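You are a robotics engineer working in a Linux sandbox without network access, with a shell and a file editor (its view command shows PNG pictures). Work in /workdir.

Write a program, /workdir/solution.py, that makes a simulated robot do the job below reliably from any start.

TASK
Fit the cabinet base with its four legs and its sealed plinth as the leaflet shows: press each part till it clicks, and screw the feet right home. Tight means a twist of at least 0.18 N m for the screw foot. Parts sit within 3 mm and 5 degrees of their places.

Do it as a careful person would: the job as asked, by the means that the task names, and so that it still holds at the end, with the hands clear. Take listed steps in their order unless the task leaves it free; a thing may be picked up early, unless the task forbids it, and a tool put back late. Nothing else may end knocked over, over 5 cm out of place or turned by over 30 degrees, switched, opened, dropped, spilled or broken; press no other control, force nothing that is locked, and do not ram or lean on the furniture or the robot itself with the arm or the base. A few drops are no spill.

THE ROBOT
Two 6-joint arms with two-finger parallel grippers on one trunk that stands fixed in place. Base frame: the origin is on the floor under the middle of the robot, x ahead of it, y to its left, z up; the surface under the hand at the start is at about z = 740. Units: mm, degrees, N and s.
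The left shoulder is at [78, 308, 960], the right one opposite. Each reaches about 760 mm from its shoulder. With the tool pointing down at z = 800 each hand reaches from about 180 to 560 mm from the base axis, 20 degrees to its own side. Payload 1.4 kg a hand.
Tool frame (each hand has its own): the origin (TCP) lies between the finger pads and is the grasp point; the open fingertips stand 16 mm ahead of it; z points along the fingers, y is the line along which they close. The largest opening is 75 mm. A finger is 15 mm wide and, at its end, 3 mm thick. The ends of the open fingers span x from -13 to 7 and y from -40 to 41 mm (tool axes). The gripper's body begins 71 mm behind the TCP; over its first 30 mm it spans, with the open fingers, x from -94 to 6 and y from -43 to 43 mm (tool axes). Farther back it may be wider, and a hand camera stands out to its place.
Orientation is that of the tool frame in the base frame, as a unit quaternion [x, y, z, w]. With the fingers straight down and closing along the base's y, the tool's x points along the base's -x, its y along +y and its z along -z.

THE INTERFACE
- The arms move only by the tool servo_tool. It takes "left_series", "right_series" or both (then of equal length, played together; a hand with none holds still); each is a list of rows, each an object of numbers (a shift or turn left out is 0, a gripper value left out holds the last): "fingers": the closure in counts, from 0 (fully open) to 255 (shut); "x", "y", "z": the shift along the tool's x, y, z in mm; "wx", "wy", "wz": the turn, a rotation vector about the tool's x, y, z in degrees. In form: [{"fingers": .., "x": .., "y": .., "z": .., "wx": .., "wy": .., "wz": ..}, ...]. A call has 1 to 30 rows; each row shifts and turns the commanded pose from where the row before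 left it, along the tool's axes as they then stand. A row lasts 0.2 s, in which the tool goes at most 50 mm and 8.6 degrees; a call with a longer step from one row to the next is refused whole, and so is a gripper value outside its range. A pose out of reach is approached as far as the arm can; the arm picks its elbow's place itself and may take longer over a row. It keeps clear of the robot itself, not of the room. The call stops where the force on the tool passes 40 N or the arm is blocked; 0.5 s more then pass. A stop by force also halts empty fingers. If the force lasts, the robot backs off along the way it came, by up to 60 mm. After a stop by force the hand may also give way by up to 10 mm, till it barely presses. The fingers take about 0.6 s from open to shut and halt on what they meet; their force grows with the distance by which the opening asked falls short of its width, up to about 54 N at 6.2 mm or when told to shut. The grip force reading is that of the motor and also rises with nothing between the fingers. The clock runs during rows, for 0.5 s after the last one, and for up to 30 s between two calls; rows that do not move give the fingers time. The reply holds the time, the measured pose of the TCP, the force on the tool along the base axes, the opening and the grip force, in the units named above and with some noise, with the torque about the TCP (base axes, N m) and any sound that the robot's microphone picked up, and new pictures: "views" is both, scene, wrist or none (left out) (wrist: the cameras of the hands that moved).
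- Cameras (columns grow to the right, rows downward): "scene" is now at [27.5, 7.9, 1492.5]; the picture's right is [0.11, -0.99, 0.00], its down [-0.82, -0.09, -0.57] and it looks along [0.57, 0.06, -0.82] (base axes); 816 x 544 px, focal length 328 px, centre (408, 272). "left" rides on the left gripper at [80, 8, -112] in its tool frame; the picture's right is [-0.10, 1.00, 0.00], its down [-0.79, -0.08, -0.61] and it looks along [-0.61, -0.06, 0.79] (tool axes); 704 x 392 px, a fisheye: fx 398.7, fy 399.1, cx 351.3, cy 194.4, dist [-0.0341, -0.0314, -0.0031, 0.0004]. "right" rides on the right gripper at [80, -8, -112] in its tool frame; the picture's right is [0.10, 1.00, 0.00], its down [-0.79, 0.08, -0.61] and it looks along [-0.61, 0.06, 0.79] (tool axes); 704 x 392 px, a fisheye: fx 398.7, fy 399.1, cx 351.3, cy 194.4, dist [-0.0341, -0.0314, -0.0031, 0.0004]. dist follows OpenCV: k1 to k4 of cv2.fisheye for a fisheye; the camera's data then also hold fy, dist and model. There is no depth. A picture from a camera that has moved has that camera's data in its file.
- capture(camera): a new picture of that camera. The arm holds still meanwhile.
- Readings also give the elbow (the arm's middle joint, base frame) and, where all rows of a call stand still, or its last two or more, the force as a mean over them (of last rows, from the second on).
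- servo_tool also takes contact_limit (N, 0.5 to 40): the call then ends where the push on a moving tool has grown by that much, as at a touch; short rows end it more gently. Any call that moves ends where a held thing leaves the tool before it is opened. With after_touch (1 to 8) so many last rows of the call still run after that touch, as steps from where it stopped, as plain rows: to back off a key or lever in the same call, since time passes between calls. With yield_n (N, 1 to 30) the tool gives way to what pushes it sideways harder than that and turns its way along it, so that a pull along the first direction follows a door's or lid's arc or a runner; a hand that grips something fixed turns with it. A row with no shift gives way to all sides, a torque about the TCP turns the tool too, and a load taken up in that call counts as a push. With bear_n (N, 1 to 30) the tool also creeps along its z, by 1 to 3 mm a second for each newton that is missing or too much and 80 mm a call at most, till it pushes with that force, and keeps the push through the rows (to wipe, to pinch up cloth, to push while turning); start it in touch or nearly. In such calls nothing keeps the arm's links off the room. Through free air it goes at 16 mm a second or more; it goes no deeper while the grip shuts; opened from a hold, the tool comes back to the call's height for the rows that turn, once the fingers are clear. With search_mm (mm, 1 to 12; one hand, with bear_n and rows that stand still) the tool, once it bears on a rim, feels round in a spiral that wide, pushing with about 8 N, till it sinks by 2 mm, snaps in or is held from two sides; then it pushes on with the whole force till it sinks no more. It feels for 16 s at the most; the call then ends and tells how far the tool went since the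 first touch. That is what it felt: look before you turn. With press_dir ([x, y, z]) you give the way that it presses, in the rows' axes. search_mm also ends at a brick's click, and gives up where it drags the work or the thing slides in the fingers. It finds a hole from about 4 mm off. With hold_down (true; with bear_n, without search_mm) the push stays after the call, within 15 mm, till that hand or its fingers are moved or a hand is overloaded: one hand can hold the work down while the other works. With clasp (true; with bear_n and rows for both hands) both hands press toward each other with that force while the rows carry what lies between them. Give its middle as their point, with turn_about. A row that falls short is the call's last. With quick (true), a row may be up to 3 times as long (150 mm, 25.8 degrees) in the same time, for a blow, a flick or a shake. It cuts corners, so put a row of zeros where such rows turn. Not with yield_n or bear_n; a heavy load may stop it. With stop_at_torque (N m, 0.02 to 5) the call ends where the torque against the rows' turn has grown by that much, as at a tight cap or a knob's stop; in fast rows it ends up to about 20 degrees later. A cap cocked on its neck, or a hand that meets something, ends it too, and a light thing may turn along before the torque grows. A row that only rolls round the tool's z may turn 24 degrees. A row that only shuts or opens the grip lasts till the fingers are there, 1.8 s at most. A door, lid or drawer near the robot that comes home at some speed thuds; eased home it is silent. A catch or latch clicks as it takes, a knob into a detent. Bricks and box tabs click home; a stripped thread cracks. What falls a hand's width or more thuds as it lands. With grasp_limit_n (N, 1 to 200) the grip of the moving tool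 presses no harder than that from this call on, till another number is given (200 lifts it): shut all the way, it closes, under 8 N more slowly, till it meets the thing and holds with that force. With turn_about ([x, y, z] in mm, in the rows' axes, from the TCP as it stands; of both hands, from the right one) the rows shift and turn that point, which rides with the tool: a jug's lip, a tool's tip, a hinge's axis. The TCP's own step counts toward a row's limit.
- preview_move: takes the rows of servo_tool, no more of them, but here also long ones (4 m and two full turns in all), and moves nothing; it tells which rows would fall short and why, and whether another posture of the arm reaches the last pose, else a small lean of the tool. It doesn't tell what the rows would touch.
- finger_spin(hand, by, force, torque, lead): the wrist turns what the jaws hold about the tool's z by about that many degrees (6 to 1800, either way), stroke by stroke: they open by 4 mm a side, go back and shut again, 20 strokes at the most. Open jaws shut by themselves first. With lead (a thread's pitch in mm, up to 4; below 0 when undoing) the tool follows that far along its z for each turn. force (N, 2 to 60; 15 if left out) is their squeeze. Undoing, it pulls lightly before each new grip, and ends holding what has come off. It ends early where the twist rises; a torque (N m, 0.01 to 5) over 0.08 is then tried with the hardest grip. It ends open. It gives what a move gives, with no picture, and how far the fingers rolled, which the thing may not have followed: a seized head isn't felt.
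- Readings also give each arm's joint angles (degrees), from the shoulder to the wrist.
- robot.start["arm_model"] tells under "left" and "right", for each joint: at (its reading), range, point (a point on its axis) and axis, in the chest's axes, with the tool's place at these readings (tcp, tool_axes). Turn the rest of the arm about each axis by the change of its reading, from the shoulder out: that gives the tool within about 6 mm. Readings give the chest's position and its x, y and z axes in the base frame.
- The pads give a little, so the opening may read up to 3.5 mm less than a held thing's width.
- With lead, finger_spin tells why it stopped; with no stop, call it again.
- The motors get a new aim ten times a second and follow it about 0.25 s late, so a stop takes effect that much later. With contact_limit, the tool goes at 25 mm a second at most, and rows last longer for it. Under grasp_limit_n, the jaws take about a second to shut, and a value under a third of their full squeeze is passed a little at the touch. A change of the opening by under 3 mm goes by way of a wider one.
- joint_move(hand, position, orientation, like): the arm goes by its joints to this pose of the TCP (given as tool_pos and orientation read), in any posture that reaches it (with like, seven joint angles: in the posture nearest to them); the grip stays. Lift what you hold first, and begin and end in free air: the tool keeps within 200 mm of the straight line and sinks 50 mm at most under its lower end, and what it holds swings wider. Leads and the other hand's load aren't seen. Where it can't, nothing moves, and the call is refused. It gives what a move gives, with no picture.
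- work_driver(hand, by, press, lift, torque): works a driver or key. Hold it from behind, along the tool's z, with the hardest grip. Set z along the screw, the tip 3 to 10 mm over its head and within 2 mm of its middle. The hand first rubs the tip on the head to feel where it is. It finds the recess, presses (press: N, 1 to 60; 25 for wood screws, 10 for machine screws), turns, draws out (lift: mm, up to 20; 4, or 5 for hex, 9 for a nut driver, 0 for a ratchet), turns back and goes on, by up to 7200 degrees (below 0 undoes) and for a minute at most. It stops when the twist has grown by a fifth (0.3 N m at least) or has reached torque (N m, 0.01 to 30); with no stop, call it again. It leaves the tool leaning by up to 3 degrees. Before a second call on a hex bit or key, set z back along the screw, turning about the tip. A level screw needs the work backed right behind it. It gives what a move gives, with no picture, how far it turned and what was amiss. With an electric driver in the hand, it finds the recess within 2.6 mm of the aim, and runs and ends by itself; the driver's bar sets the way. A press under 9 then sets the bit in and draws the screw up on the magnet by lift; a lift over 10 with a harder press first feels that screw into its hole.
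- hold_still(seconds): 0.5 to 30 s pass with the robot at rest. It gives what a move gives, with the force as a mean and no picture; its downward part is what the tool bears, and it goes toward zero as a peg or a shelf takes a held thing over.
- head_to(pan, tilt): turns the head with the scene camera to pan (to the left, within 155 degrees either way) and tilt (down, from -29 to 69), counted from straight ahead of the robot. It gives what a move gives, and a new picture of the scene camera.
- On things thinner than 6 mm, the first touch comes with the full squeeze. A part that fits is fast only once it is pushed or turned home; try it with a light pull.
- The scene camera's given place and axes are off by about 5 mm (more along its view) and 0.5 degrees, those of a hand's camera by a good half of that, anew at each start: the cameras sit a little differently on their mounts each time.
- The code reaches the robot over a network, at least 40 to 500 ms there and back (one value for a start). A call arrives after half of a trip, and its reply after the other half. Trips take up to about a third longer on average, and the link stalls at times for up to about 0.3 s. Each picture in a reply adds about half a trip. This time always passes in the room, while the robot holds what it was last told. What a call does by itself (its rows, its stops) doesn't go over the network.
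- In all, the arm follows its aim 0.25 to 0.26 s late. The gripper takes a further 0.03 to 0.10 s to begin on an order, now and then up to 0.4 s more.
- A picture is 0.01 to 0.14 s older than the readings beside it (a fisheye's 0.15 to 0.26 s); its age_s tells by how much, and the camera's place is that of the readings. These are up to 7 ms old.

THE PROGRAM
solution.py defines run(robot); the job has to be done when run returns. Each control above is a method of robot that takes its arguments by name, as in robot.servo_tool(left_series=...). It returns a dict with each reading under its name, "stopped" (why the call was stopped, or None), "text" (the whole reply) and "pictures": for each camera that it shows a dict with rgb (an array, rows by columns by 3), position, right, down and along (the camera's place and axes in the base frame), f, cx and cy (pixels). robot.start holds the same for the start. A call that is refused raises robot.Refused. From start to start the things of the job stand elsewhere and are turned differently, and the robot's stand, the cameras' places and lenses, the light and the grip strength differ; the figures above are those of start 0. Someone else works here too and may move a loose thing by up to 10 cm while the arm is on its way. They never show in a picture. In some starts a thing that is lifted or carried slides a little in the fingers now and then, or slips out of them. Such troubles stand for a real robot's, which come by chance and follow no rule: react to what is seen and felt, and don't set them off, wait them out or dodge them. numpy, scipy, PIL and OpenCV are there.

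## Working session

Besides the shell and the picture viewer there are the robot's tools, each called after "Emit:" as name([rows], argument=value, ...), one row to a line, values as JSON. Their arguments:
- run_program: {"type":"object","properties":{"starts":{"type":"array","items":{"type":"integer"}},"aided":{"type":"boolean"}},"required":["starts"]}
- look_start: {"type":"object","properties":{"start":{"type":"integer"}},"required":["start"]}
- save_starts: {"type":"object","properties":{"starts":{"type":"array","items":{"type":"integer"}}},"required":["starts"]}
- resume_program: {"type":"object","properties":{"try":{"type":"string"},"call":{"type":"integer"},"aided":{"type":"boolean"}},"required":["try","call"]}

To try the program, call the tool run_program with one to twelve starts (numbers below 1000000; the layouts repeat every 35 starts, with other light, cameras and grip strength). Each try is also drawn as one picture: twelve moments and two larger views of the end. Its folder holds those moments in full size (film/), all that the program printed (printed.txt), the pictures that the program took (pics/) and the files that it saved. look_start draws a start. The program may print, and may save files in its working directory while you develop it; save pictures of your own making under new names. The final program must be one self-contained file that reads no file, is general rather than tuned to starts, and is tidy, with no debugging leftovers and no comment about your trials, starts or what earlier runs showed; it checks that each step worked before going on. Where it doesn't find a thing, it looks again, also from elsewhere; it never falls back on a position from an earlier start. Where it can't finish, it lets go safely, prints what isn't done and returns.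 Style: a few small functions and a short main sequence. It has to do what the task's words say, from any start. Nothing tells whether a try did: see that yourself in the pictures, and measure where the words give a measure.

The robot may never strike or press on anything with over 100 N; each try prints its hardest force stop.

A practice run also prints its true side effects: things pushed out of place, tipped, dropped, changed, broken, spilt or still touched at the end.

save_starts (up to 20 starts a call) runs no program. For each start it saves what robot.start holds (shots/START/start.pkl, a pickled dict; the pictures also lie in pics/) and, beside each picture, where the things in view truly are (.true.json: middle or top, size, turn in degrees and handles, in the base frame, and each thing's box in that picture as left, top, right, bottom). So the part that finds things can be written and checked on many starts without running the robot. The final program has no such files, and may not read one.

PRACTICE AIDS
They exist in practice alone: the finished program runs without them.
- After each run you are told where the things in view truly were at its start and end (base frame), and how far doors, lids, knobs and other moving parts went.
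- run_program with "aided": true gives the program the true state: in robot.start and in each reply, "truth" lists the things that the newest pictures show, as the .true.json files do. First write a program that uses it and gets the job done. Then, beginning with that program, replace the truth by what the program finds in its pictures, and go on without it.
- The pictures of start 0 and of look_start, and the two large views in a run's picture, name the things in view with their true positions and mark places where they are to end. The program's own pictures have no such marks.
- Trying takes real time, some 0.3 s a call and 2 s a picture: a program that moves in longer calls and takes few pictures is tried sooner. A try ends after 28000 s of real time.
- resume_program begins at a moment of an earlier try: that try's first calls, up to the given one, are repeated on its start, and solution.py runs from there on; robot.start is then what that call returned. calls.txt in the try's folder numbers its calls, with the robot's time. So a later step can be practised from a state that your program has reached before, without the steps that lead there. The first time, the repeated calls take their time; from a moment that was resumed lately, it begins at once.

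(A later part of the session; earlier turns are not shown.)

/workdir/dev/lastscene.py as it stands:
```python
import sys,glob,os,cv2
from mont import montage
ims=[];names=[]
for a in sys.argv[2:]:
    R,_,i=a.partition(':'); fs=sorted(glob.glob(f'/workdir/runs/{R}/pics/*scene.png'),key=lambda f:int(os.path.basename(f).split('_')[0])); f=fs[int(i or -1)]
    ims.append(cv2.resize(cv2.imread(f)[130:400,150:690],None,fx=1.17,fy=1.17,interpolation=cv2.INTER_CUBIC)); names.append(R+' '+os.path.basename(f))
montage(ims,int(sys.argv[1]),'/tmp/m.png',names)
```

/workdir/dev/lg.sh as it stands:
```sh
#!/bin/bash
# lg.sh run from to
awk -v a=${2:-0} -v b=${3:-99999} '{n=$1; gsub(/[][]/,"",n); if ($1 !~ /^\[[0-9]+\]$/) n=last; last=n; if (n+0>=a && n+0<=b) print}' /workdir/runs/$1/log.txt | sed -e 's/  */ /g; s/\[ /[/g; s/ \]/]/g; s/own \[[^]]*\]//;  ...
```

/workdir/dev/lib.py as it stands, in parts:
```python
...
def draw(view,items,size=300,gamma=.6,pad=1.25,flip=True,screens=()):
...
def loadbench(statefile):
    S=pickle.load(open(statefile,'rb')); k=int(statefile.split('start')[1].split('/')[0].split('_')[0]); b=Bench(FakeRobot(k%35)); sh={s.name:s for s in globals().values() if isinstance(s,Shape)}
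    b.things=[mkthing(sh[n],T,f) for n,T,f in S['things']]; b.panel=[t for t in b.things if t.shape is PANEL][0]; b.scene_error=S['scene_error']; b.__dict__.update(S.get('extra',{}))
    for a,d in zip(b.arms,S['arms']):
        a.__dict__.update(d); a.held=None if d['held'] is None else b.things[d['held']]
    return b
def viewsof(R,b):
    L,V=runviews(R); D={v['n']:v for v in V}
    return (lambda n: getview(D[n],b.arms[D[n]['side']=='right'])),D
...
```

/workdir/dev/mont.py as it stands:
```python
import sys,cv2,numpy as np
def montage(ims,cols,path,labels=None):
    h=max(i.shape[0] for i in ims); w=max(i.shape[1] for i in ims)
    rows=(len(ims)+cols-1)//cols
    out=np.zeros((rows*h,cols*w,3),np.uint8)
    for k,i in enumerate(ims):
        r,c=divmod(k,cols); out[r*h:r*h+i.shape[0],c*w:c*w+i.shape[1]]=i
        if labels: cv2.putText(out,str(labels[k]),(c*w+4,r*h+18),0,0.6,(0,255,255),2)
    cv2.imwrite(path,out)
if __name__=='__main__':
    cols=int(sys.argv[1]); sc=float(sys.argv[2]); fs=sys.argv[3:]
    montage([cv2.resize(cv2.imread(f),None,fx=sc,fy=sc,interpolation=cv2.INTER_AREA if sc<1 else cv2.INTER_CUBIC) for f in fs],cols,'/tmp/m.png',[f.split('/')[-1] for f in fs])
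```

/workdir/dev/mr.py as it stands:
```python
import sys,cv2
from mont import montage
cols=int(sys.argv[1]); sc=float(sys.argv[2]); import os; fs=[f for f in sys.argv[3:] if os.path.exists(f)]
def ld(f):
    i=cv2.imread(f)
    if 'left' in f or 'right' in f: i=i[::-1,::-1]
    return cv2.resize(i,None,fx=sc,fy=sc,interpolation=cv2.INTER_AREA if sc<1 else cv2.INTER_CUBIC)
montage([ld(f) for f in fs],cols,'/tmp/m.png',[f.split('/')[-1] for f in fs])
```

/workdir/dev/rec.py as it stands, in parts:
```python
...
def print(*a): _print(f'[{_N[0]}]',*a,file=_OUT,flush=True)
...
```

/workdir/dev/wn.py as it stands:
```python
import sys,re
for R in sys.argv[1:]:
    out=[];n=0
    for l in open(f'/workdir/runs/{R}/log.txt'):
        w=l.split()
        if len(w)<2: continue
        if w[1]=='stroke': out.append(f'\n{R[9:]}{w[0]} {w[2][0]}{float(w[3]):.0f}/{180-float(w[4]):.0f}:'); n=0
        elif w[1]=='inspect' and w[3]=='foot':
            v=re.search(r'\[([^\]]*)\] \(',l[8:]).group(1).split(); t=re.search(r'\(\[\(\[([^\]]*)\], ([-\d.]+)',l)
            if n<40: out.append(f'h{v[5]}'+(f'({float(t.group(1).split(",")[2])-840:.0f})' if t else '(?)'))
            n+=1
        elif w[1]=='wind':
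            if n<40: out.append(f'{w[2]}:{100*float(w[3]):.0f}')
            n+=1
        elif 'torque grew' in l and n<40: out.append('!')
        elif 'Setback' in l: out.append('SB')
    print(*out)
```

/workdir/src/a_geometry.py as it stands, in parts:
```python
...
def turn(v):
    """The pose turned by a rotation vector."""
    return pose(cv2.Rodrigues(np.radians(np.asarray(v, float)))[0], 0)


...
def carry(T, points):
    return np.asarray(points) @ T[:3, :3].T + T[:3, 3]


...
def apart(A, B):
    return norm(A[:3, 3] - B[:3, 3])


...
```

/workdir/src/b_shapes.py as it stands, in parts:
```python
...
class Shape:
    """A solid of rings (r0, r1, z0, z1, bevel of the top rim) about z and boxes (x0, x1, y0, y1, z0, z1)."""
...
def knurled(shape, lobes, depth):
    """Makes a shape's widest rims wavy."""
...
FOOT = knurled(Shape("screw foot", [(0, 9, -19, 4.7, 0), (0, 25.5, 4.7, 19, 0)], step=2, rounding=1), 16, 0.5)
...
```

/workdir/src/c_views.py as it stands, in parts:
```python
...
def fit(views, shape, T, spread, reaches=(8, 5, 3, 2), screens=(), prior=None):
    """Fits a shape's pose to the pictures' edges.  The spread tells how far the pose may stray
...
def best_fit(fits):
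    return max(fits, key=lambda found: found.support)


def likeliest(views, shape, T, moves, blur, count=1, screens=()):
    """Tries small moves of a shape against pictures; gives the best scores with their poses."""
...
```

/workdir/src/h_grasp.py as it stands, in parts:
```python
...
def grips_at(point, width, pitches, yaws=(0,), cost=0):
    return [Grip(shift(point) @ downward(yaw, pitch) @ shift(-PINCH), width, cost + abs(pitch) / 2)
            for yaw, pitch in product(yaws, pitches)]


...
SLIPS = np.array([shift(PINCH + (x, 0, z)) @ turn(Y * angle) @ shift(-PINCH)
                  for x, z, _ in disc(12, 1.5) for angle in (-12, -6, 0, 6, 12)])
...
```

View /tmp/m.png

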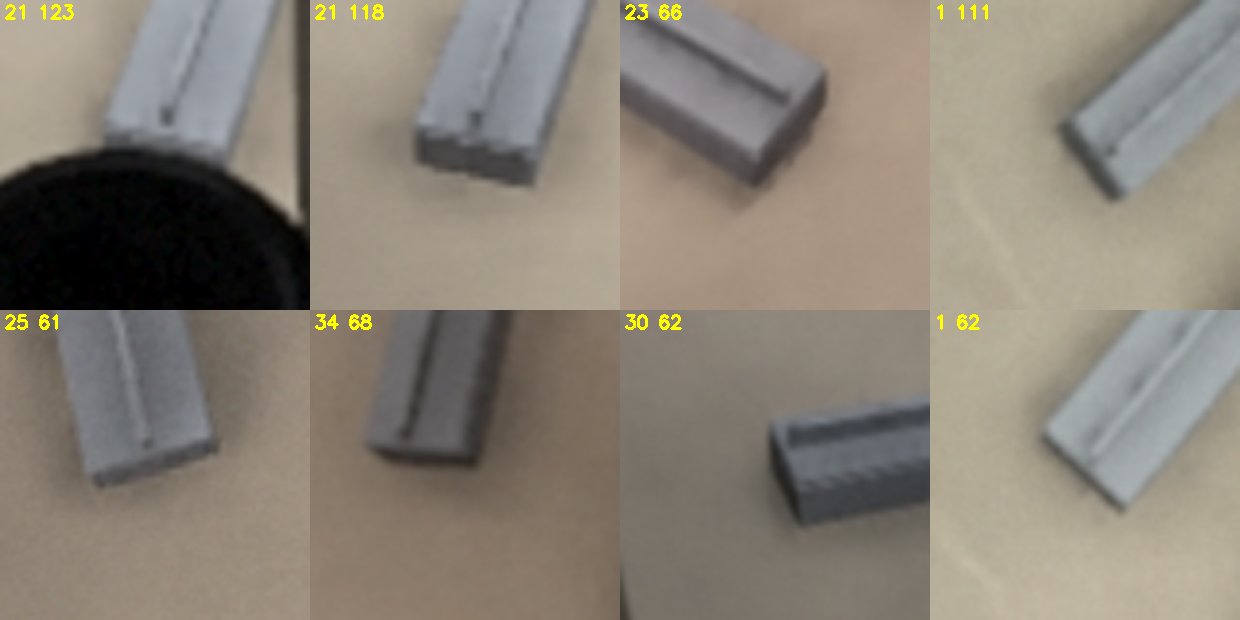

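```bash
cd /workdir; W=150 dev/lg.sh 027_start29 385 670 | grep -v "poised\|\['run\|== t\|panel 0\|dip\|wind\|inhand\|looked\|push\|  foot\|] foot" | cut -c1-130; python3 dev/lastscene.py 2 027_start29:-22 027_start29:-12 027_start29:-8 027_start29:-6 027_start29:-4 027_start29:-1
```

```text
[387] bear 0 [-1.2 1.1 44.] rot [-0.3 0.5 0.3] F [-0.3 0.1 0.7] 
[399] inspect plinth clip 0.66 148 [0. 0.1 0.6 -0.2 -0.5 -0.7] ([([494, 117, 794], -93, 0)], [([435, 5], -93.0)])
[401] choose screw foot [[300, 300, 300, 300], [42, 67, 32, 46], [49, 78, 49, 49], [43, 39, 39, 41]] [0, 8, 4, 1] [19, 22, 28, 30]
[401] drag 0 52 -90
[407] Setback: the screw foot is not where it was
[422] part screw foot 0.42 [619.7 -135.4 752.2] 21 False
[422] part screw foot 0.25 [781.3 -252. 747.] 12 False
[422] part screw foot 0.42 [619.7 -135.4 752.2] 21 False
[422] part screw foot 0.25 [781.3 -252. 747.] 12 False
[422] part screw foot 0.7 [796.4 -247.3 758.3] 51 True
[422] part screw foot 0.49 [621.3 -142.1 761.8] 56 True
[423] choose screw foot [[42, 67, 32, 46], [49, 78, 49, 49], [43, 39, 39, 41], [300, 300, 300, 300]] [8, 4, 1, 0] [19, 22, 28, 30]
[423] drag 0 60 -90
[428] Setback: the screw foot is not where it was
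[442] part screw foot 0.35 [611.9 -141.6 757.] 9 False
[442] part screw foot 0.31 [778.4 -263.2 757.3] 14 False
[442] part screw foot 0.35 [611.9 -141.6 757.] 9 False
[442] part screw foot 0.25 [788.6 -262.4 753.3] 19 False
[442] part screw foot 0.77 [799.8 -254.5 756.7] 49 True
[442] part screw foot 0.57 [621.7 -128.4 754.3] 38 True
[443] choose screw foot [[42, 67, 32, 46], [49, 78, 49, 49], [43, 39, 39, 41], [300, 300, 300, 300]] [8, 4, 1, 0] [19, 22, 28, 30]
[443] drag 0 60 -90
[447] Setback: the screw foot is not where it was
[461] part screw foot 0.42 [783.2 -226.2 754.9] 13 False
[461] part screw foot 0.35 [613.8 -137.2 753.4] 10 False
[461] part screw foot 0.42 [783.2 -226.2 754.9] 13 False
[461] part screw foot 0.35 [613.8 -137.2 753.4] 10 False
[461] part screw foot 0.7 [788.6 -230.9 760.6] 57 True
[461] part screw foot 0.69 [624. -126.1 756.4] 55 True
[462] choose screw foot [[42, 67, 32, 46], [49, 78, 49, 49], [43, 39, 39, 41], [300, 300, 300, 300]] [8, 4, 1, 0] [19, 22, 28, 30]
[462] drag 0 56 -90
[466] Setback: the screw foot is not where it was
[480] part screw foot 0.35 [773.9 -237.8 760.2] 20 False
[480] part screw foot 0.34 [611.9 -141.3 756.] 6 False
[480] part screw foot 0.35 [773.9 -237.8 760.2] 20 False
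[480] part screw foot 0.3 [608.1 -145.1 761.3] 5 False
[480] part screw foot 0.66 [623.9 -126.5 756.5] 55 True
[480] part screw foot 0.55 [797.4 -237.1 756.] 50 False
[488] part screw foot 0.44 [619.8 -135.1 754.7] 21 False
[488] part screw foot 0.36 [774.8 -238.2 752.1] 15 False
[488] part screw foot 0.35 [770.7 -237.6 761.1] 18 False
[488] part screw foot 0.34 [605.1 -150.9 770.2] 8 False
[488] part screw foot 0.68 [621.2 -127.4 757.4] 52 True
[488] part screw foot 0.54 [766.1 -246.2 774.] 59 True
[489] choose screw foot [[42, 67, 32, 46], [49, 78, 49, 49], [43, 39, 39, 41], [300, 300, 300, 300]] [8, 4, 1, 0] [19, 22, 28, 30]
[489] fetch 0.5 1 right [-6.3 -173.1 0.6 3.8 0. 28.3] 53.29913912163151
[491] pick screw foot right [766.1 -246.2 774.] 59 0.08 [0. -0.2 -1.1 -1.9 1. 1.2]
[491] Setback: the screw foot is not where it was
[507] part screw foot 0.48 [784. -236. 754.8] 25 False
[507] part screw foot 0.34 [613.7 -137.8 759.7] 10 False
[507] part screw foot 0.48 [784. -236. 754.8] 25 False
[507] part screw foot 0.34 [613.7 -137.8 759.7] 10 False
[507] part screw foot 0.71 [622.8 -126.5 757.6] 55 True
[507] part screw foot 0.63 [793.7 -235.6 758.3] 52 True
[508] choose screw foot [[42, 67, 32, 46], [49, 78, 49, 49], [43, 39, 39, 41], [300, 300, 300, 300]] [8, 4, 1, 0] [19, 22, 28, 30]
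[508] fetch 0.5 2 right [-1.4 167.1 -0.1 0.8 0. 29.2] 61.2404952363903
[510] pick screw foot right [793.7 -235.6 758.3] 52 0.87 [-4. 2.7 -7.8 -1.5 -2.1 -2.2]
[514] grip 49.9 [0.2 -0.2 0. -1.7 -1.1 0.8]
[523] choose screw foot [[42, 67, 32, 46], [49, 78, 49, 49], [43, 39, 39, 41], [47, 35, 39, 32]] [8, 4, 1, 18] [19, 22, 28, 30] (2
[523] plan screw foot left [-115. 45.] pitch 30 [-4.5 0. 20.8] 51
[526] pick screw foot left [626.2 307.6 759.4] 6 0.83 [-0.2 0.4 6.5 -0.8 -0.4 -0.5]
[529] grip 49.9 [0.4 -0.1 0.2 -1.5 0.4 0.1]
[542] bear 0 [-0.1 0.4 18.4] rot [0.1 -0.1 0.1] F [-2.4 2.2 6.1] 
[543] turned [-0.5 -0.1 18.] rot [0. -0.1 -39.9] F [-2.2 0.2 2.8] 
[545] pulled [-0.5 -1.3 18.9] rot [0.1 -0.1 -40.] F [-1.3 0.3 -5.] [([486, 117, 859], 133, 0)]
[550] stroke left 192.5 165.0
[618] choose screw foot [[67, 32, 46], [38, 37, 40], [35, 39, 32]] [8, 1, 18] [23, 27, 30] (1, 0, 2)
[618] plan screw foot right [115. 45.] pitch 40 [-5.8 0. 19.9] 51
[621] pick screw foot right [635.9 -127.4 758.6] 0 0.21 [-1.9 0.3 1.3 -10.8 -4.8 -1.4]
[621] Setback: the screw foot is not where it was
[635] part screw foot 0.36 [615.7 -135.6 756.4] 9 False
[635] part screw foot 0.36 [615.7 -135.6 756.4] 9 False
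[635] part screw foot 0.74 [623.1 -127.3 757.3] 54 True
[636] choose screw foot [[67, 32, 46], [35, 39, 32], [43, 51, 41]] [8, 18, 5] [23, 27, 30] (1, 2, 0)
[636] plan screw foot right [115. 45.] pitch 20 [3.1 0. 21.5] 51
[638] pick screw foot right [623.1 -127.3 757.9] 54 0.84 [-0.2 0.5 -14.9 0.5 0.3 -2.5]
[644] grip 50.2 [-0.3 0.5 0.3 0.1 2. 0.1]
[656] bear 0 [-0.6 -0.3 18.] rot [-0. 0.2 -0.1] F [-0.3 1. 5.6] 
[657] turned [-1.7 -0.7 17.3] rot [0.5 0.9 -33.2] F [-2.1 -1.4 2.] 
[658] Setback: out of the right arm's reach
[663] >> ['heard: pop'] None
[668] >> ['heard: thud, thud'] None
[670] Not done: screw foot, plinth board, sealing strip
[670] real 2335.1003592014313 cpu 286.82406766699995 pics 146
```

View /tmp/m.png

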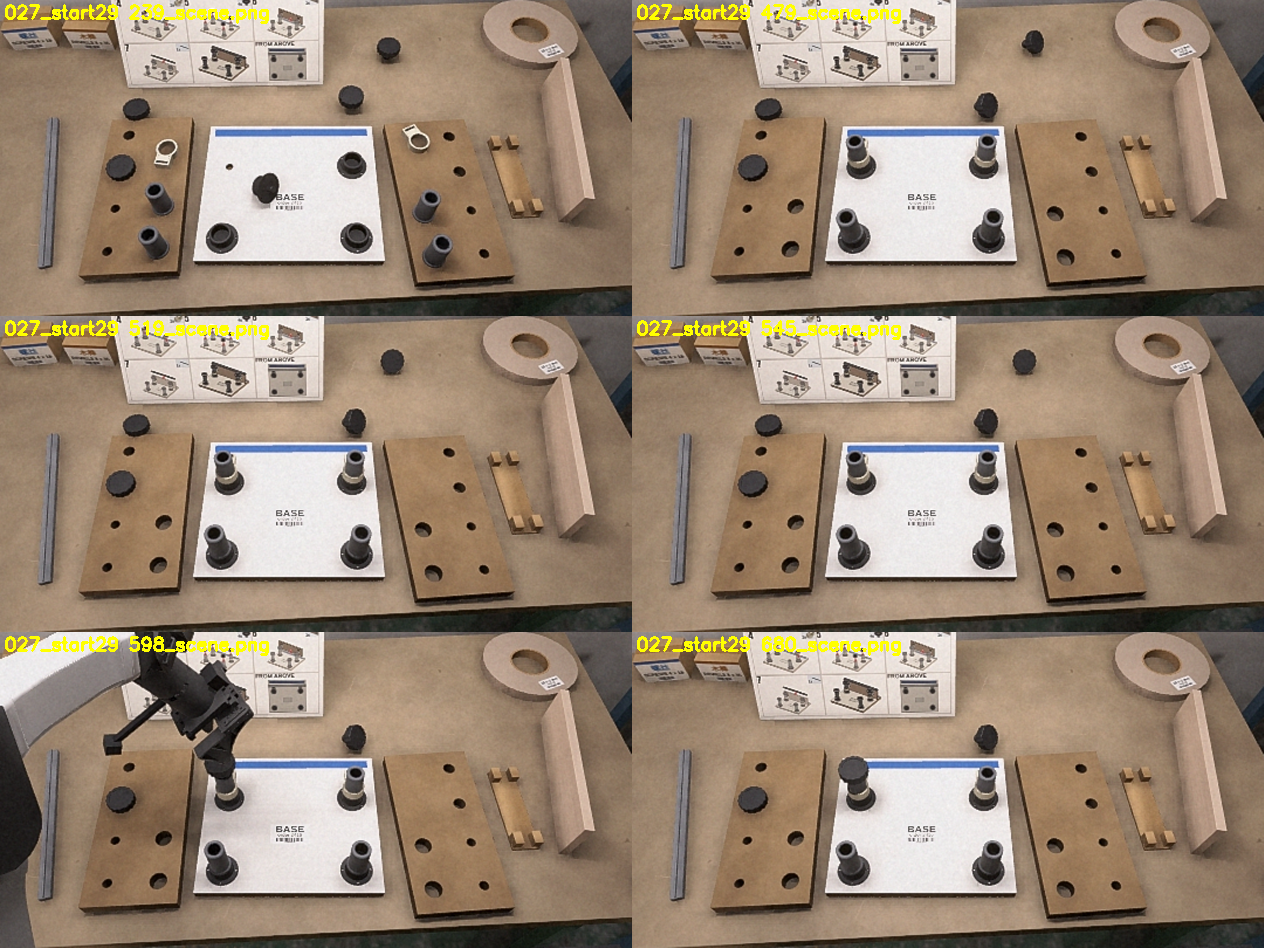

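```bash
cd /workdir; W=150 dev/lg.sh 027_start19 608 800 | grep "plan\|pick\|grip\|bear\|turned\|pulled\|Setb\|watch" | sed 's/rot \[[^]]*\]//' | cut -c1-110 | awk 'NR<22 || NR>52';  W=150 dev/lg.sh 027_start19 612 622 | grep "inhand\|panel\|poised"; for k in 25 28 21 31 23 27 30 34 19 3 1; do python3 dev/wn.py 027_start$k 2>&1 | tail -4 | cut -c1-200; done | head -12
```

```text
[608] plan screw foot right [-115. -100.] pitch 40 [-5.8 0. 19.9] 51
[610] pick screw foot right [645.3 -289.8 758.6] 1 0.87 [0.4 0.4 -6.7 -1.2 0.8 0.3]
[613] grip 50.0 [0.2 0.3 0.1 1.5 -0.1 0.2]
[627] bear 0 [1.3 4.5 21.7]  F [0.1 -0.1 5.4] 
[628] turned [0.3 6.1 22.3]  F [-1.7 -3.5 4.] 
[630] pulled [0.5 5.8 23.9]  F [-0.4 -0.7 -1.1] [([302, 141, 862], 26, 2)]
[631] pulled [0.5 6.9 26.4]  F [0.1 1. -1.6] [([302, 142, 864], 26, 2)]
[637] bear 1 [1.8 3.5 21.4]  F [-0.8 -0.9 6.2] 
[638] turned [0.7 4.9 22.1]  F [-0.6 -1.8 3.6] 
[640] pulled [0.6 6.4 26.7]  F [0.4 1.8 -0.5] [([302, 142, 865], 26, 3)]
[645] bear 2 [-0.3 3.4 21.4]  F [-0.9 -0.5 5.9] 
[646] turned [-1.8 4.8 22.1]  F [-0.2 -1.4 3.] 
[648] pulled [-1.5 4.7 23.3]  F [-0.3 0.6 -1.9] [([300, 140, 862], 26, 3)]
[649] pulled [-2.1 4.2 23.5]  F [0.1 -0.1 -1.] [([299, 140, 862], 27, 3)]
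[650] pulled [-2. 4.7 27.3]  F [0.1 -2.3 -1.6] [([299, 140, 866], 27, 3)]
[655] bear 3 [2.3 3.1 22.]  F [0.3 -0.8 5.4] 
[656] turned [2. 5. 22.7]  F [-0.1 -2.8 3.4] 
[658] pulled [3.6 4.8 23.5]  F [-1. 0. -0.3] [([304, 141, 862], 26, 3)]
[659] pulled [0.9 5.1 24.5]  F [0.6 -0.2 -1.5] [([303, 141, 862], 26, 3)]
[660] pulled [1.5 4.3 25.7]  F [0. 1.3 -1.1] [([304, 140, 864], 26, 3)]
[667] bear 4 [1.4 5. 22.1]  F [-0.4 -1.2 6.3] 
[738] bear 11 [3.7 1.4 21.4]  F [-0.5 -2.1 5.6] 
[739] turned [3.5 2.9 22.1]  F [-0.4 -1.4 3.5] 
[741] pulled [3.5 2.5 23.6]  F [0.2 0.4 -1.8] [([306, 138, 862], 24, 3)]
[742] pulled [3.3 1.7 23.8]  F [-0.2 -0.6 -1.2] [([305, 137, 862], 24, 3)]
[743] pulled [3.7 -0.1 25.2]  F [0. -0.6 -0.9] [([305, 136, 863], 24, 3)]
[744] Setback: the screw foot does not go in
[758] plan screw foot right [-115. -100.] pitch 40 [-5.8 0. 19.9] 51
[760] pick screw foot right [270. -620. 758.8] 52 0.28 [2.5 -1.2 0.4 1.5 -2.3 2.8]
[760] Setback: the screw foot is not where it was
[760] 6 ['run', 'work', 'fit_next', 'put_in', 'pick_up', 'look_again']
[775] plan screw foot right [-115. -100.] pitch 40 [-5.8 0. 19.9] 51
[777] pick screw foot right [265.7 -623.9 759.6] 51 0.64 [0.2 0. 0.6 0.3 -0.2 -0.6]
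[780] grip 49.7 [-0.2 0.4 0.2 2. 0.7 0.5]
[791] bear 0 [-0.7 -2.4 18.3]  F [-1.1 -3.2 9.3] 
[792] turned [-2. -1.6 17.6]  F [-1.3 -3.3 3.2] 
[794] pulled [-1.8 -1.2 18.7]  F [-0.2 -0.4 -4.6] [([295, 133, 859], 44, 0)]
[615] inhand 0.62 [0.7 -0. -5. -3. 0.2 1.] 50.0
[617] panel 0.85 88 [-0.3 -0. -0.1 1. -1.1 -0.5]
[617] inhand 0.47 [-0.2 0.2 0.5 0.1 -0. -0.1] 50.0
[619] panel 0.88 115 [0. -0.1 -0.1 -0.1 -0.3 -0.1]
[619] inhand 0.49 [0. 2.5 -1.3 -4.6 -0.3 1.3] 50.0
[619] poised [-2. -4.7 4.2] rot [-0.1 2.1 -0.9] F [1.3 0.2 0.2] [([296, 135, 868], 66, 1)]
[621] panel 0.85 108 [0. 0. -0. 0. -0.1 -0.1]
[621] inhand 0.52 [0.5 -0.1 -0.3 -1.2 -0.3 0.3] 50.0
[621] poised [-0.8 -1.6 0.7] rot [0.9 -0. -0.5] F [0. 1. 0.7] [([298, 139, 865], 67, 3)]
25[441] l98/45: 98:7 98:3 98:7 98:5 98:8 98:8 98:6 98:8 98:5 98:5 98:8 98:9 98:7 66:4 78:7 90:11 98:5 2:9 6:5 12:5 20:18 28:25 33:30 37:35 39:25 ! 40:4 42:92 
25[588] r110/60: 111:7 111:6 111:5 111:8 111:5 111:5 111:9 111:6 111:4 111:5 111:7 111:4 8:5 18:7 30:5 42:4 54:15 63:30 67:30 71:38 72:33 75:53 
25[742] r230/0: 231:8 231:1 231:3 231:6 231:4 185:6 197:1 209:6 221:4 231:11 2:19 6:25 11:26 16:29 20:28 24:40 25:57 
25[837] l230/0: 231:9 231:6 231:0 231:3 231:6 185:9 196:7 208:5 220:5 231:20 2:16 6:19 12:26 17:36 19:36 21:34 23:50
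28[409] l100/60: 101:8 101:4 101:5 101:5 101:5 101:7 101:3 101:6 101:4 101:4 101:4 101:7 101:5 27:7 39:8 50:4 62:7 74:15 83:21 90:33 93:34 95:31 ! 97:23 99:105 
28[533] r100/60: 101:9 101:7 101:4 101:11 101:7 101:10 101:7 101:3 101:4 101:7 101:6 101:8 101:8 27:2 39:7 51:7 63:9 74:10 85:30 89:23 95:36 97:35 99:34 101:88 
28[669] l232/15: 233:7 233:5 233:8 233:9 233:6 175:5 187:9 198:8 209:7 221:19 229:25 233:30 2:36 4:34 6:38 7:47 
28[762] l230/0: 231:11 231:6 231:10 231:9 231:3 185:5 197:4 209:7 221:8 231:14 2:16 6:18 12:32 15:27 20:29 24:35 26:70 SB
21[354] r230/0: 231:7 231:7 231:2 231:10 231:8 185:7 197:3 209:2 221:5 231:18 2:18 6:19 12:29 16:32 19:33 22:31 25:61 
21[450] r242/15: 243:6 243:4 243:3 243:4 243:8 125:10 136:7 148:5 160:9 171:13 181:29 185:33 188:28 192:52 SB 
21[557] l172/15: 173:5 173:4 173:5 173:5 173:2 173:7 173:5 129:7 141:4 153:3 165:8 173:12 2:20 6:27 11:29 15:34 17:36 19:30 ! 19:4 21:74 
21[655] l230/0: 231:6 231:5 231:5 231:1 231:8 185:2 197:3 209:4 221:8 231:18 2:12 6:20 12:30 16:30 20:33 23:46
```

```bash
cd /workdir/runs; python3 ../dev/mr.py 4 0.75 027_start19/d061[059]_[hp]*.jpg 027_start19/d0621_h0.jpg
```

```text
(no output)
```

View /tmp/m.png

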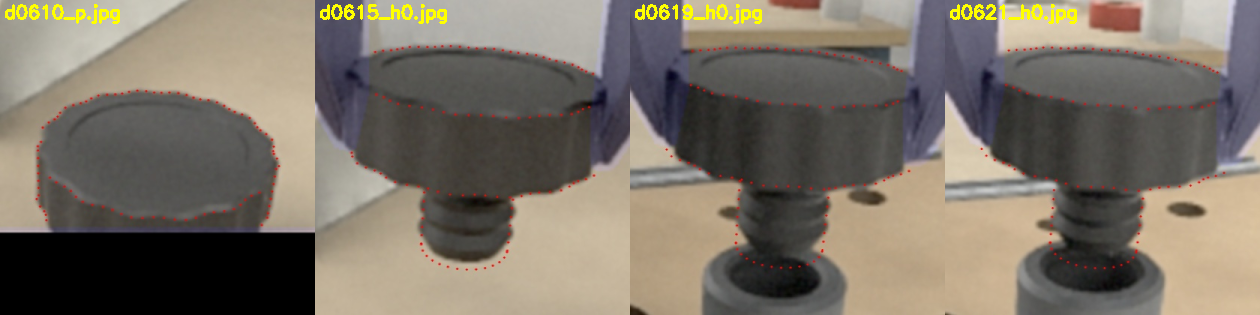

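```bash
cd /workdir/dev; cat > t64.py <<'E'
from scn import *
import re
def sets():
  out=[]
  for k in [25,28,21,31,23,27,30,34,19,3,1,29]:
    R=f'/workdir/runs/027_start{k}'; b=loadbench(sorted(glob.glob(R+'/state*.pkl'))[0]); get,D=viewsof(R,b); cur=None
    for l in open(R+'/log.txt'):
        m=re.match(r'\[(\d+)\] plan (\w+ \w+) (\w+) .* pitch (\d+) \[(.*?)\]',l)
        if m:
            cur=None
            if m[2]=='screw foot':
                p=int(m[4])*(1 if float(m[5].split()[0])<0 else -1); cur=dict(k=k,p=p,side=m[3],views=[],n=int(m[1])); out.append(cur)
        m=re.match(r'\[(\d+)\]\s+inhand',l)
        if m and cur and len(cur['views'])<4:
            n=int(m[1]); n=n if D[n]['side']==cur['side'] else n-1
            v=get(n); v.T=inv(v.tool)@v.T; cur['views'].append(v)
  return [s for s in out if s['views']]
if __name__=='__main__':
    S=sets(); print([(s['k'],s['p']) for s in S]); ims=[]
    for s in [s for s in S if s['p']>=30][:8]:
        v=s['views'][0]; G=inv(grips_at(13*Z,51,[s['p']])[0].T)
        f=best_fit(fit([v],FOOT,G@turn(Z*a),(1,5,1,5,.5,5),(7,5,3,2,2)) for a in (-7.5,0,7.5))
        ims.append(draw(v,[(FOOT,f.T)],310,pad=1.1))
    montage(ims,4,'/tmp/m.png',['']*8)
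E
python3 t64.py
```

```text
[(25, 40), (25, 30), (25, 20), (25, 0), (28, 40), (28, 40), (28, 0), (28, 0), (21, 30), (21, 0), (21, 40), (21, 30), (31, -60), (31, 20), (31, 0), (31, 0), (23, 30), (23, 30), (23, 0), (23, 0), (27, 40), (27, 20), (27, 20), (27, 0), (30, 30), (30, 0), (30, 40), (30, 30), (34, 20), (34, 0), (34, 0), (34, 40), (19, 30), (19, 40), (19, 40), (19, 40), (19, 0), (3, 0), (3, 0), (3, 40), (3, 0), (1, 0), (1, 30), (1, 0), (1, 40), (29, 30), (29, -20)]
```

View /tmp/m.png

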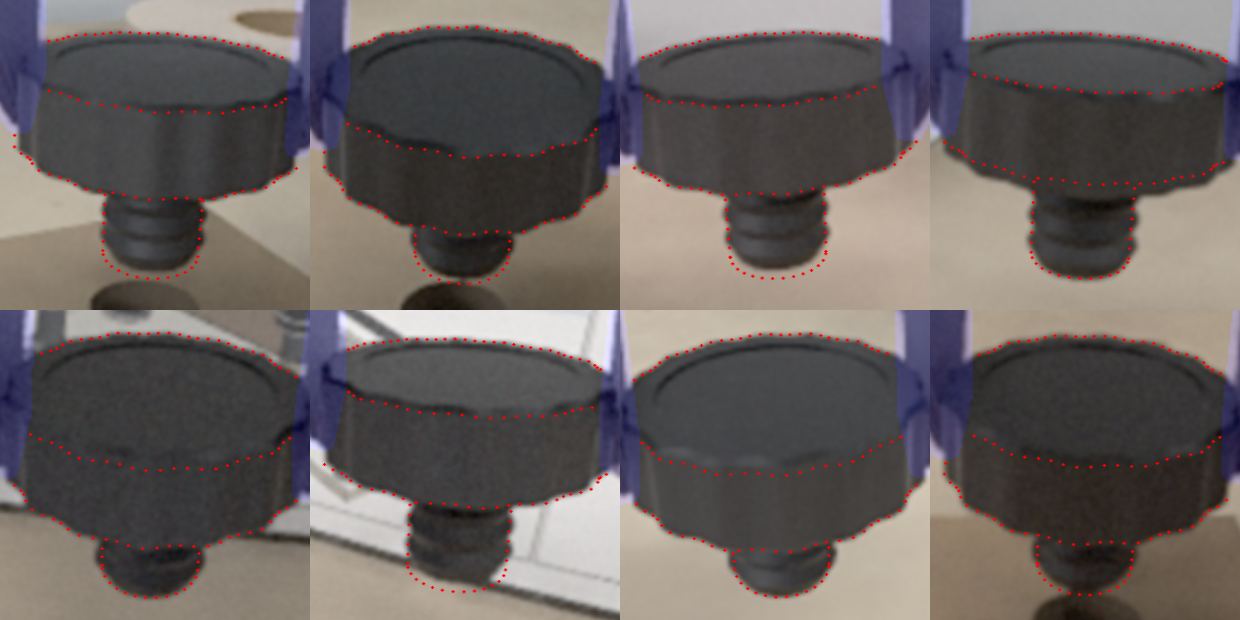

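```bash
cd /workdir/dev; cat > t65.py <<'E'
from t64 import *
S=[s for s in sets() if s['p']>=30]
def mk(r=9,r2=None,zs=-17,R=25.5,z0=4.7,zb=-19,rd=1,d=0.5):
    rings=[(0,r,zb,z0,0),(0,R,z0,19,0)] if r2 is None else [(0,r2,zb,zs,0),(0,r,zs,z0,0),(0,R,z0,19,0)]
    return knurled(Shape("screw foot",rings,step=2,rounding=rd),16,d)
for kw in eval(sys.argv[1]):
    sh=mk(**kw); sup=[];dev=[];sc=[]
    for s in S:
        G=inv(grips_at(13*Z,51,[s['p']])[0].T); ds=[]
        for v in s['views'][:3]:
            f=best_fit(fit([v],sh,G@turn(Z*a),(1,5,1,5,.5,5),(7,5,3,2,2)) for a in (-7.5,0,7.5)); sup.append(f.support); ds.append(carry(inv(G)@f.T,-19*Z)+19*Z)
        dev.append(np.mean(ds,0)); sc.append(np.ptp(ds,axis=0)[0])
    print(kw,'sup %.3f min %.2f'%(np.mean(sup),min(sup)),'dev',np.mean(dev,0),np.std(dev,0),'scatter %.2f max %.2f'%(np.mean(sc),max(sc)),flush=True)
E
(python3 t65.py "[{},dict(r2=6.5),dict(r2=6,zs=-16),dict(r=8.6,r2=6,zs=-17),dict(r=8.6,r2=6.5,zs=-16),dict(r=8.6,r2=5,zs=-17.5)]" > /tmp/a.txt &  python3 t65.py "[dict(r=8.6,r2=7,zs=-15),dict(r=8.6,zb=-17.5),dict(r=8.3,r2=6,zs=-17),dict(r=8.6,r2=6,R=25.2),dict(r=8.6,r2=6,z0=5.1),dict(r=8.6,r2=6,d=0.7)]" > /tmp/b.txt; wait); cat /tmp/a.txt /tmp/b.txt
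```

```text
{} sup 0.591 min 0.44 dev [-0.59 -0.    0.37] [1.45 0.18 0.91] scatter 3.24 max 7.88
{'r2': 6.5} sup 0.639 min 0.42 dev [-1.77 -0.02  0.75] [1.33 0.22 0.97] scatter 1.68 max 4.88
{'r2': 6, 'zs': -16} sup 0.603 min 0.45 dev [-2.51 -0.03  0.98] [1.36 0.22 0.98] scatter 1.64 max 3.90
{'r': 8.6, 'r2': 6, 'zs': -17} sup 0.608 min 0.44 dev [-2.52 -0.02  0.97] [1.51 0.18 0.98] scatter 1.80 max 3.77
{'r': 8.6, 'r2': 6.5, 'zs': -16} sup 0.571 min 0.44 dev [-2.83 -0.03  1.07] [1.78 0.21 1.06] scatter 2.07 max 5.76
{'r': 8.6, 'r2': 5, 'zs': -17.5} sup 0.620 min 0.42 dev [-1.88 -0.03  0.77] [1.56 0.17 0.98] scatter 1.25 max 3.81
{'r': 8.6, 'r2': 7, 'zs': -15} sup 0.566 min 0.46 dev [-2.31 -0.03  0.9 ] [1.94 0.17 0.96] scatter 1.83 max 5.35
{'r': 8.6, 'zb': -17.5} sup 0.631 min 0.43 dev [-1.73 -0.01  0.73] [1.51 0.17 0.98] scatter 1.08 max 3.36
{'r': 8.3, 'r2': 6, 'zs': -17} sup 0.588 min 0.42 dev [-2.87 -0.03  1.08] [1.51 0.17 0.98] scatter 2.27 max 4.09
{'r': 8.6, 'r2': 6, 'R': 25.2} sup 0.624 min 0.43 dev [-2.89 -0.02  1.16] [1.46 0.17 0.94] scatter 1.33 max 2.64
{'r': 8.6, 'r2': 6, 'z0': 5.1} sup 0.594 min 0.41 dev [-3.01 -0.01  1.12] [1.09 0.19 1.06] scatter 1.56 max 3.45
{'r': 8.6, 'r2': 6, 'd': 0.7} sup 0.593 min 0.39 dev [-2.85 -0.01  1.09] [1.42 0.16 0.98] scatter 1.88 max 3.60
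```

```bash
cd /workdir/dev; (python3 t65.py "[dict(r2=5,zs=-17.5),dict(r2=5,zs=-17),dict(r=9.3,r2=5,zs=-17.3),dict(r2=5,zs=-17.5,z0=4.4),dict(r2=5,zs=-17.5,R=25.2)]" > /tmp/a.txt &  python3 t65.py "[dict(r2=5,zs=-17.5,d=0.35),dict(r2=5,zs=-17.3,rd=0.5),dict(r=9.2,r2=7,zs=-17,z0=4.4),dict(r2=5,zs=-17.5,z0=4.4,R=25.2,d=0.4),dict(r2=5,zs=-18)]" > /tmp/b.txt; wait); cat /tmp/a.txt /tmp/b.txt
```

```text
{'r2': 5, 'zs': -17.5} sup 0.638 min 0.44 dev [-1.21 -0.02  0.57] [1.5  0.21 0.95] scatter 1.14 max 4.85
{'r2': 5, 'zs': -17} sup 0.639 min 0.43 dev [-1.9  -0.04  0.76] [1.63 0.21 0.95] scatter 1.75 max 5.48
{'r': 9.3, 'r2': 5, 'zs': -17.3} sup 0.648 min 0.45 dev [-0.88 -0.    0.47] [1.26 0.21 0.96] scatter 1.28 max 5.57
{'r2': 5, 'zs': -17.5, 'z0': 4.4} sup 0.653 min 0.47 dev [-0.84 -0.03  0.45] [1.67 0.22 0.99] scatter 1.27 max 4.64
{'r2': 5, 'zs': -17.5, 'R': 25.2} sup 0.640 min 0.44 dev [-1.84 -0.01  0.83] [1.49 0.19 0.96] scatter 1.33 max 5.22
{'r2': 5, 'zs': -17.5, 'd': 0.35} sup 0.641 min 0.44 dev [-1.14 -0.03  0.55] [1.5  0.21 0.95] scatter 1.13 max 4.92
{'r2': 5, 'zs': -17.3, 'rd': 0.5} sup 0.639 min 0.46 dev [-0.52 -0.03  0.22] [1.77 0.22 1.02] scatter 1.12 max 3.91
{'r': 9.2, 'r2': 7, 'zs': -17, 'z0': 4.4} sup 0.657 min 0.46 dev [-0.81 -0.01  0.48] [1.24 0.23 0.98] scatter 1.75 max 3.86
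{'r2': 5, 'zs': -17.5, 'z0': 4.4, 'R': 25.2, 'd': 0.4} sup 0.666 min 0.48 dev [-1.3  -0.03  0.68] [1.58 0.21 0.94] scatter 0.97 max 3.68
{'r2': 5, 'zs': -18} sup 0.630 min 0.46 dev [-0.47 -0.01  0.35] [1.3  0.19 1.02] scatter 1.66 max 4.99
```

```bash
cd /workdir/dev; cat ed.py; cat > t66.py <<'E'
from t64 import *
import lib
S=sets(); lib.print=lambda *a,**k:None
def mk(r=9.2,r2=5,zs=-17.4,R=25.3,z0=4.4,zb=-19,rd=1,d=0.4):
    return knurled(Shape("screw foot",[(0,r2,zb,zs,0),(0,r,zs,z0,0),(0,R,z0,19,0)],step=2,rounding=rd),16,d)
def cg(shape,grip,v,k):
    views=[v]; spread=np.array([1,5,1,5,.5,5])
    found = fit(views, shape, grip, np.minimum(spread,k*np.array([2,2,2,1,1,1])), (4, 3, 2))
    for angle in (-7.5, 0, 7.5):
        for _, guess in likeliest(views, shape, grip @ turn(Z * angle), SLIPS, 2, 3):
            slipped = fit(views, shape, guess, spread, (7, 5, 3, 2, 2), prior=grip)
            found = slipped if slipped.support > found.support + 0.01 * (1 + apart(slipped.T, found.T)) else found
    return found
for sh,k in eval(sys.argv[1]):
  for grp in ([s for s in S if s['p']>=30],[s for s in S if s['p']<30][::2]):
    sup=[];dev=[];sc=[]
    for s in grp:
        G=g=inv(grips_at(13*Z,51,[s['p']])[0].T); ds=[]
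        for v in s['views']:
            f=cg(sh,g,v,k); g=f.T; sup.append(f.support); ds.append(carry(inv(G)@f.T,-19*Z)+19*Z)
        dev.append(ds[-1]); sc.append(np.ptp(ds[1:] or ds,axis=0)[0])
    print(k,'sup %.3f min %.2f'%(np.mean(sup),min(sup)),'dev',np.mean(dev,0),np.std(dev,0),'scatter %.2f max %.2f'%(np.mean(sc),max(sc)),np.array(dev)[:,0].round(1),flush=True)
E
(python3 t66.py "[(FOOT,9),(mk(),9)]" > /tmp/a.txt &  python3 t66.py "[(mk(),.3),(mk(),.15)]" > /tmp/b.txt; wait); cat /tmp/a.txt /tmp/b.txt
```

```text
def sub(p,*pairs):
    p='/workdir/src/'+[f for f in __import__('os').listdir('/workdir/src') if f.startswith(p)][0] if len(p)==1 else p
    s=open(p).read()
    for a,b in pairs:
        assert a in s,(p,a)
        s=s.replace(a,b)
    open(p,'w').write(s)
def fn(p,name,new):
    """replace a top-level function"""
    import re
    p='/workdir/src/'+[f for f in __import__('os').listdir('/workdir/src') if f.startswith(p)][0]
    s=open(p).read(); a=s.index(f'\ndef {name}(')+1; m=re.search(r'\n\n\n',s[a:]); b=a+m.start()+1 if m else len(s)
    open(p,'w').write(s[:a]+new+s[b:] if new else s[:a]+s[b+2:])
9 sup 0.592 min 0.46 dev [-1.3   0.    0.62] [2.28 0.24 1.26] scatter 1.26 max 6.39 [-3.1 -0.6 -3.   3.9 -0.1 -1.3  0.5 -0.7 -2.2 -2.5  1.8 -1.  -0.8 -0.2 -1.2 -2.5 -8.5 -2.2  0.3 -0.3 -3.5 -1.3]
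9 sup 0.741 min 0.53 dev [ 0.04  0.02 -0.33] [1.73 0.47 1.12] scatter 0.22 max 0.71 [ 0.2  1.9  0.1 -3.4  2.5  1.3  1.2 -0.5  1.   0.3 -0.5 -3.6  0. ]
9 sup 0.676 min 0.49 dev [-0.45 -0.02  0.42] [1.25 0.28 1.04] scatter 0.31 max 1.18 [-1.6 -0.6 -1.3 -3.9  0.7  0.1  0.8 -0.2 -1.8 -0.6  2.2  0.6 -0.4  1.2 -0.9 -0.3  0.5 -0.4 -1.   0.  -2.  -1.1]
9 sup 0.753 min 0.55 dev [-0.21  0.04  0.23] [1.74 0.45 1.15] scatter 0.20 max 0.39 [ 0.1  1.6 -0.2 -3.5  2.3  1.   1.3 -1.   0.9 -0.4 -0.7 -3.8 -0.2]
0.3 sup 0.674 min 0.48 dev [-0.7  -0.02  0.5 ] [1.19 0.27 1.07] scatter 0.07 max 0.15 [-1.9 -0.4 -1.8 -3.9  0.6  0.2  0.4 -0.3 -1.8 -1.   1.8  0.4 -0.8  0.3 -1.2 -0.1 -0.4 -0.5 -1.5  0.2 -2.2 -1.3]
0.3 sup 0.752 min 0.55 dev [-0.17  0.02  0.21] [1.76 0.41 1.08] scatter 0.05 max 0.12 [ 0.2  1.7 -0.1 -3.3  2.1  0.9  1.4 -0.7  1.2 -0.9 -0.7 -4.  -0. ]
0.15 sup 0.672 min 0.48 dev [-0.79  0.    0.52] [1.14 0.26 1.07] scatter 0.05 max 0.48 [-2.  -0.6 -1.5 -3.9  0.6 -0.4  0.2 -0.3 -1.8 -1.1  1.7  0.3 -0.9  0.2 -1.3 -0.3 -0.4 -0.5 -1.6 -0.2 -2.2 -1.4]
0.15 sup 0.753 min 0.55 dev [-0.12  0.03  0.16] [1.74 0.39 1.07] scatter 0.02 max 0.04 [ 0.3  1.7 -0.1 -3.2  2.1  0.9  1.5 -0.7  1.2 -0.4 -0.7 -4.   0. ]
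```

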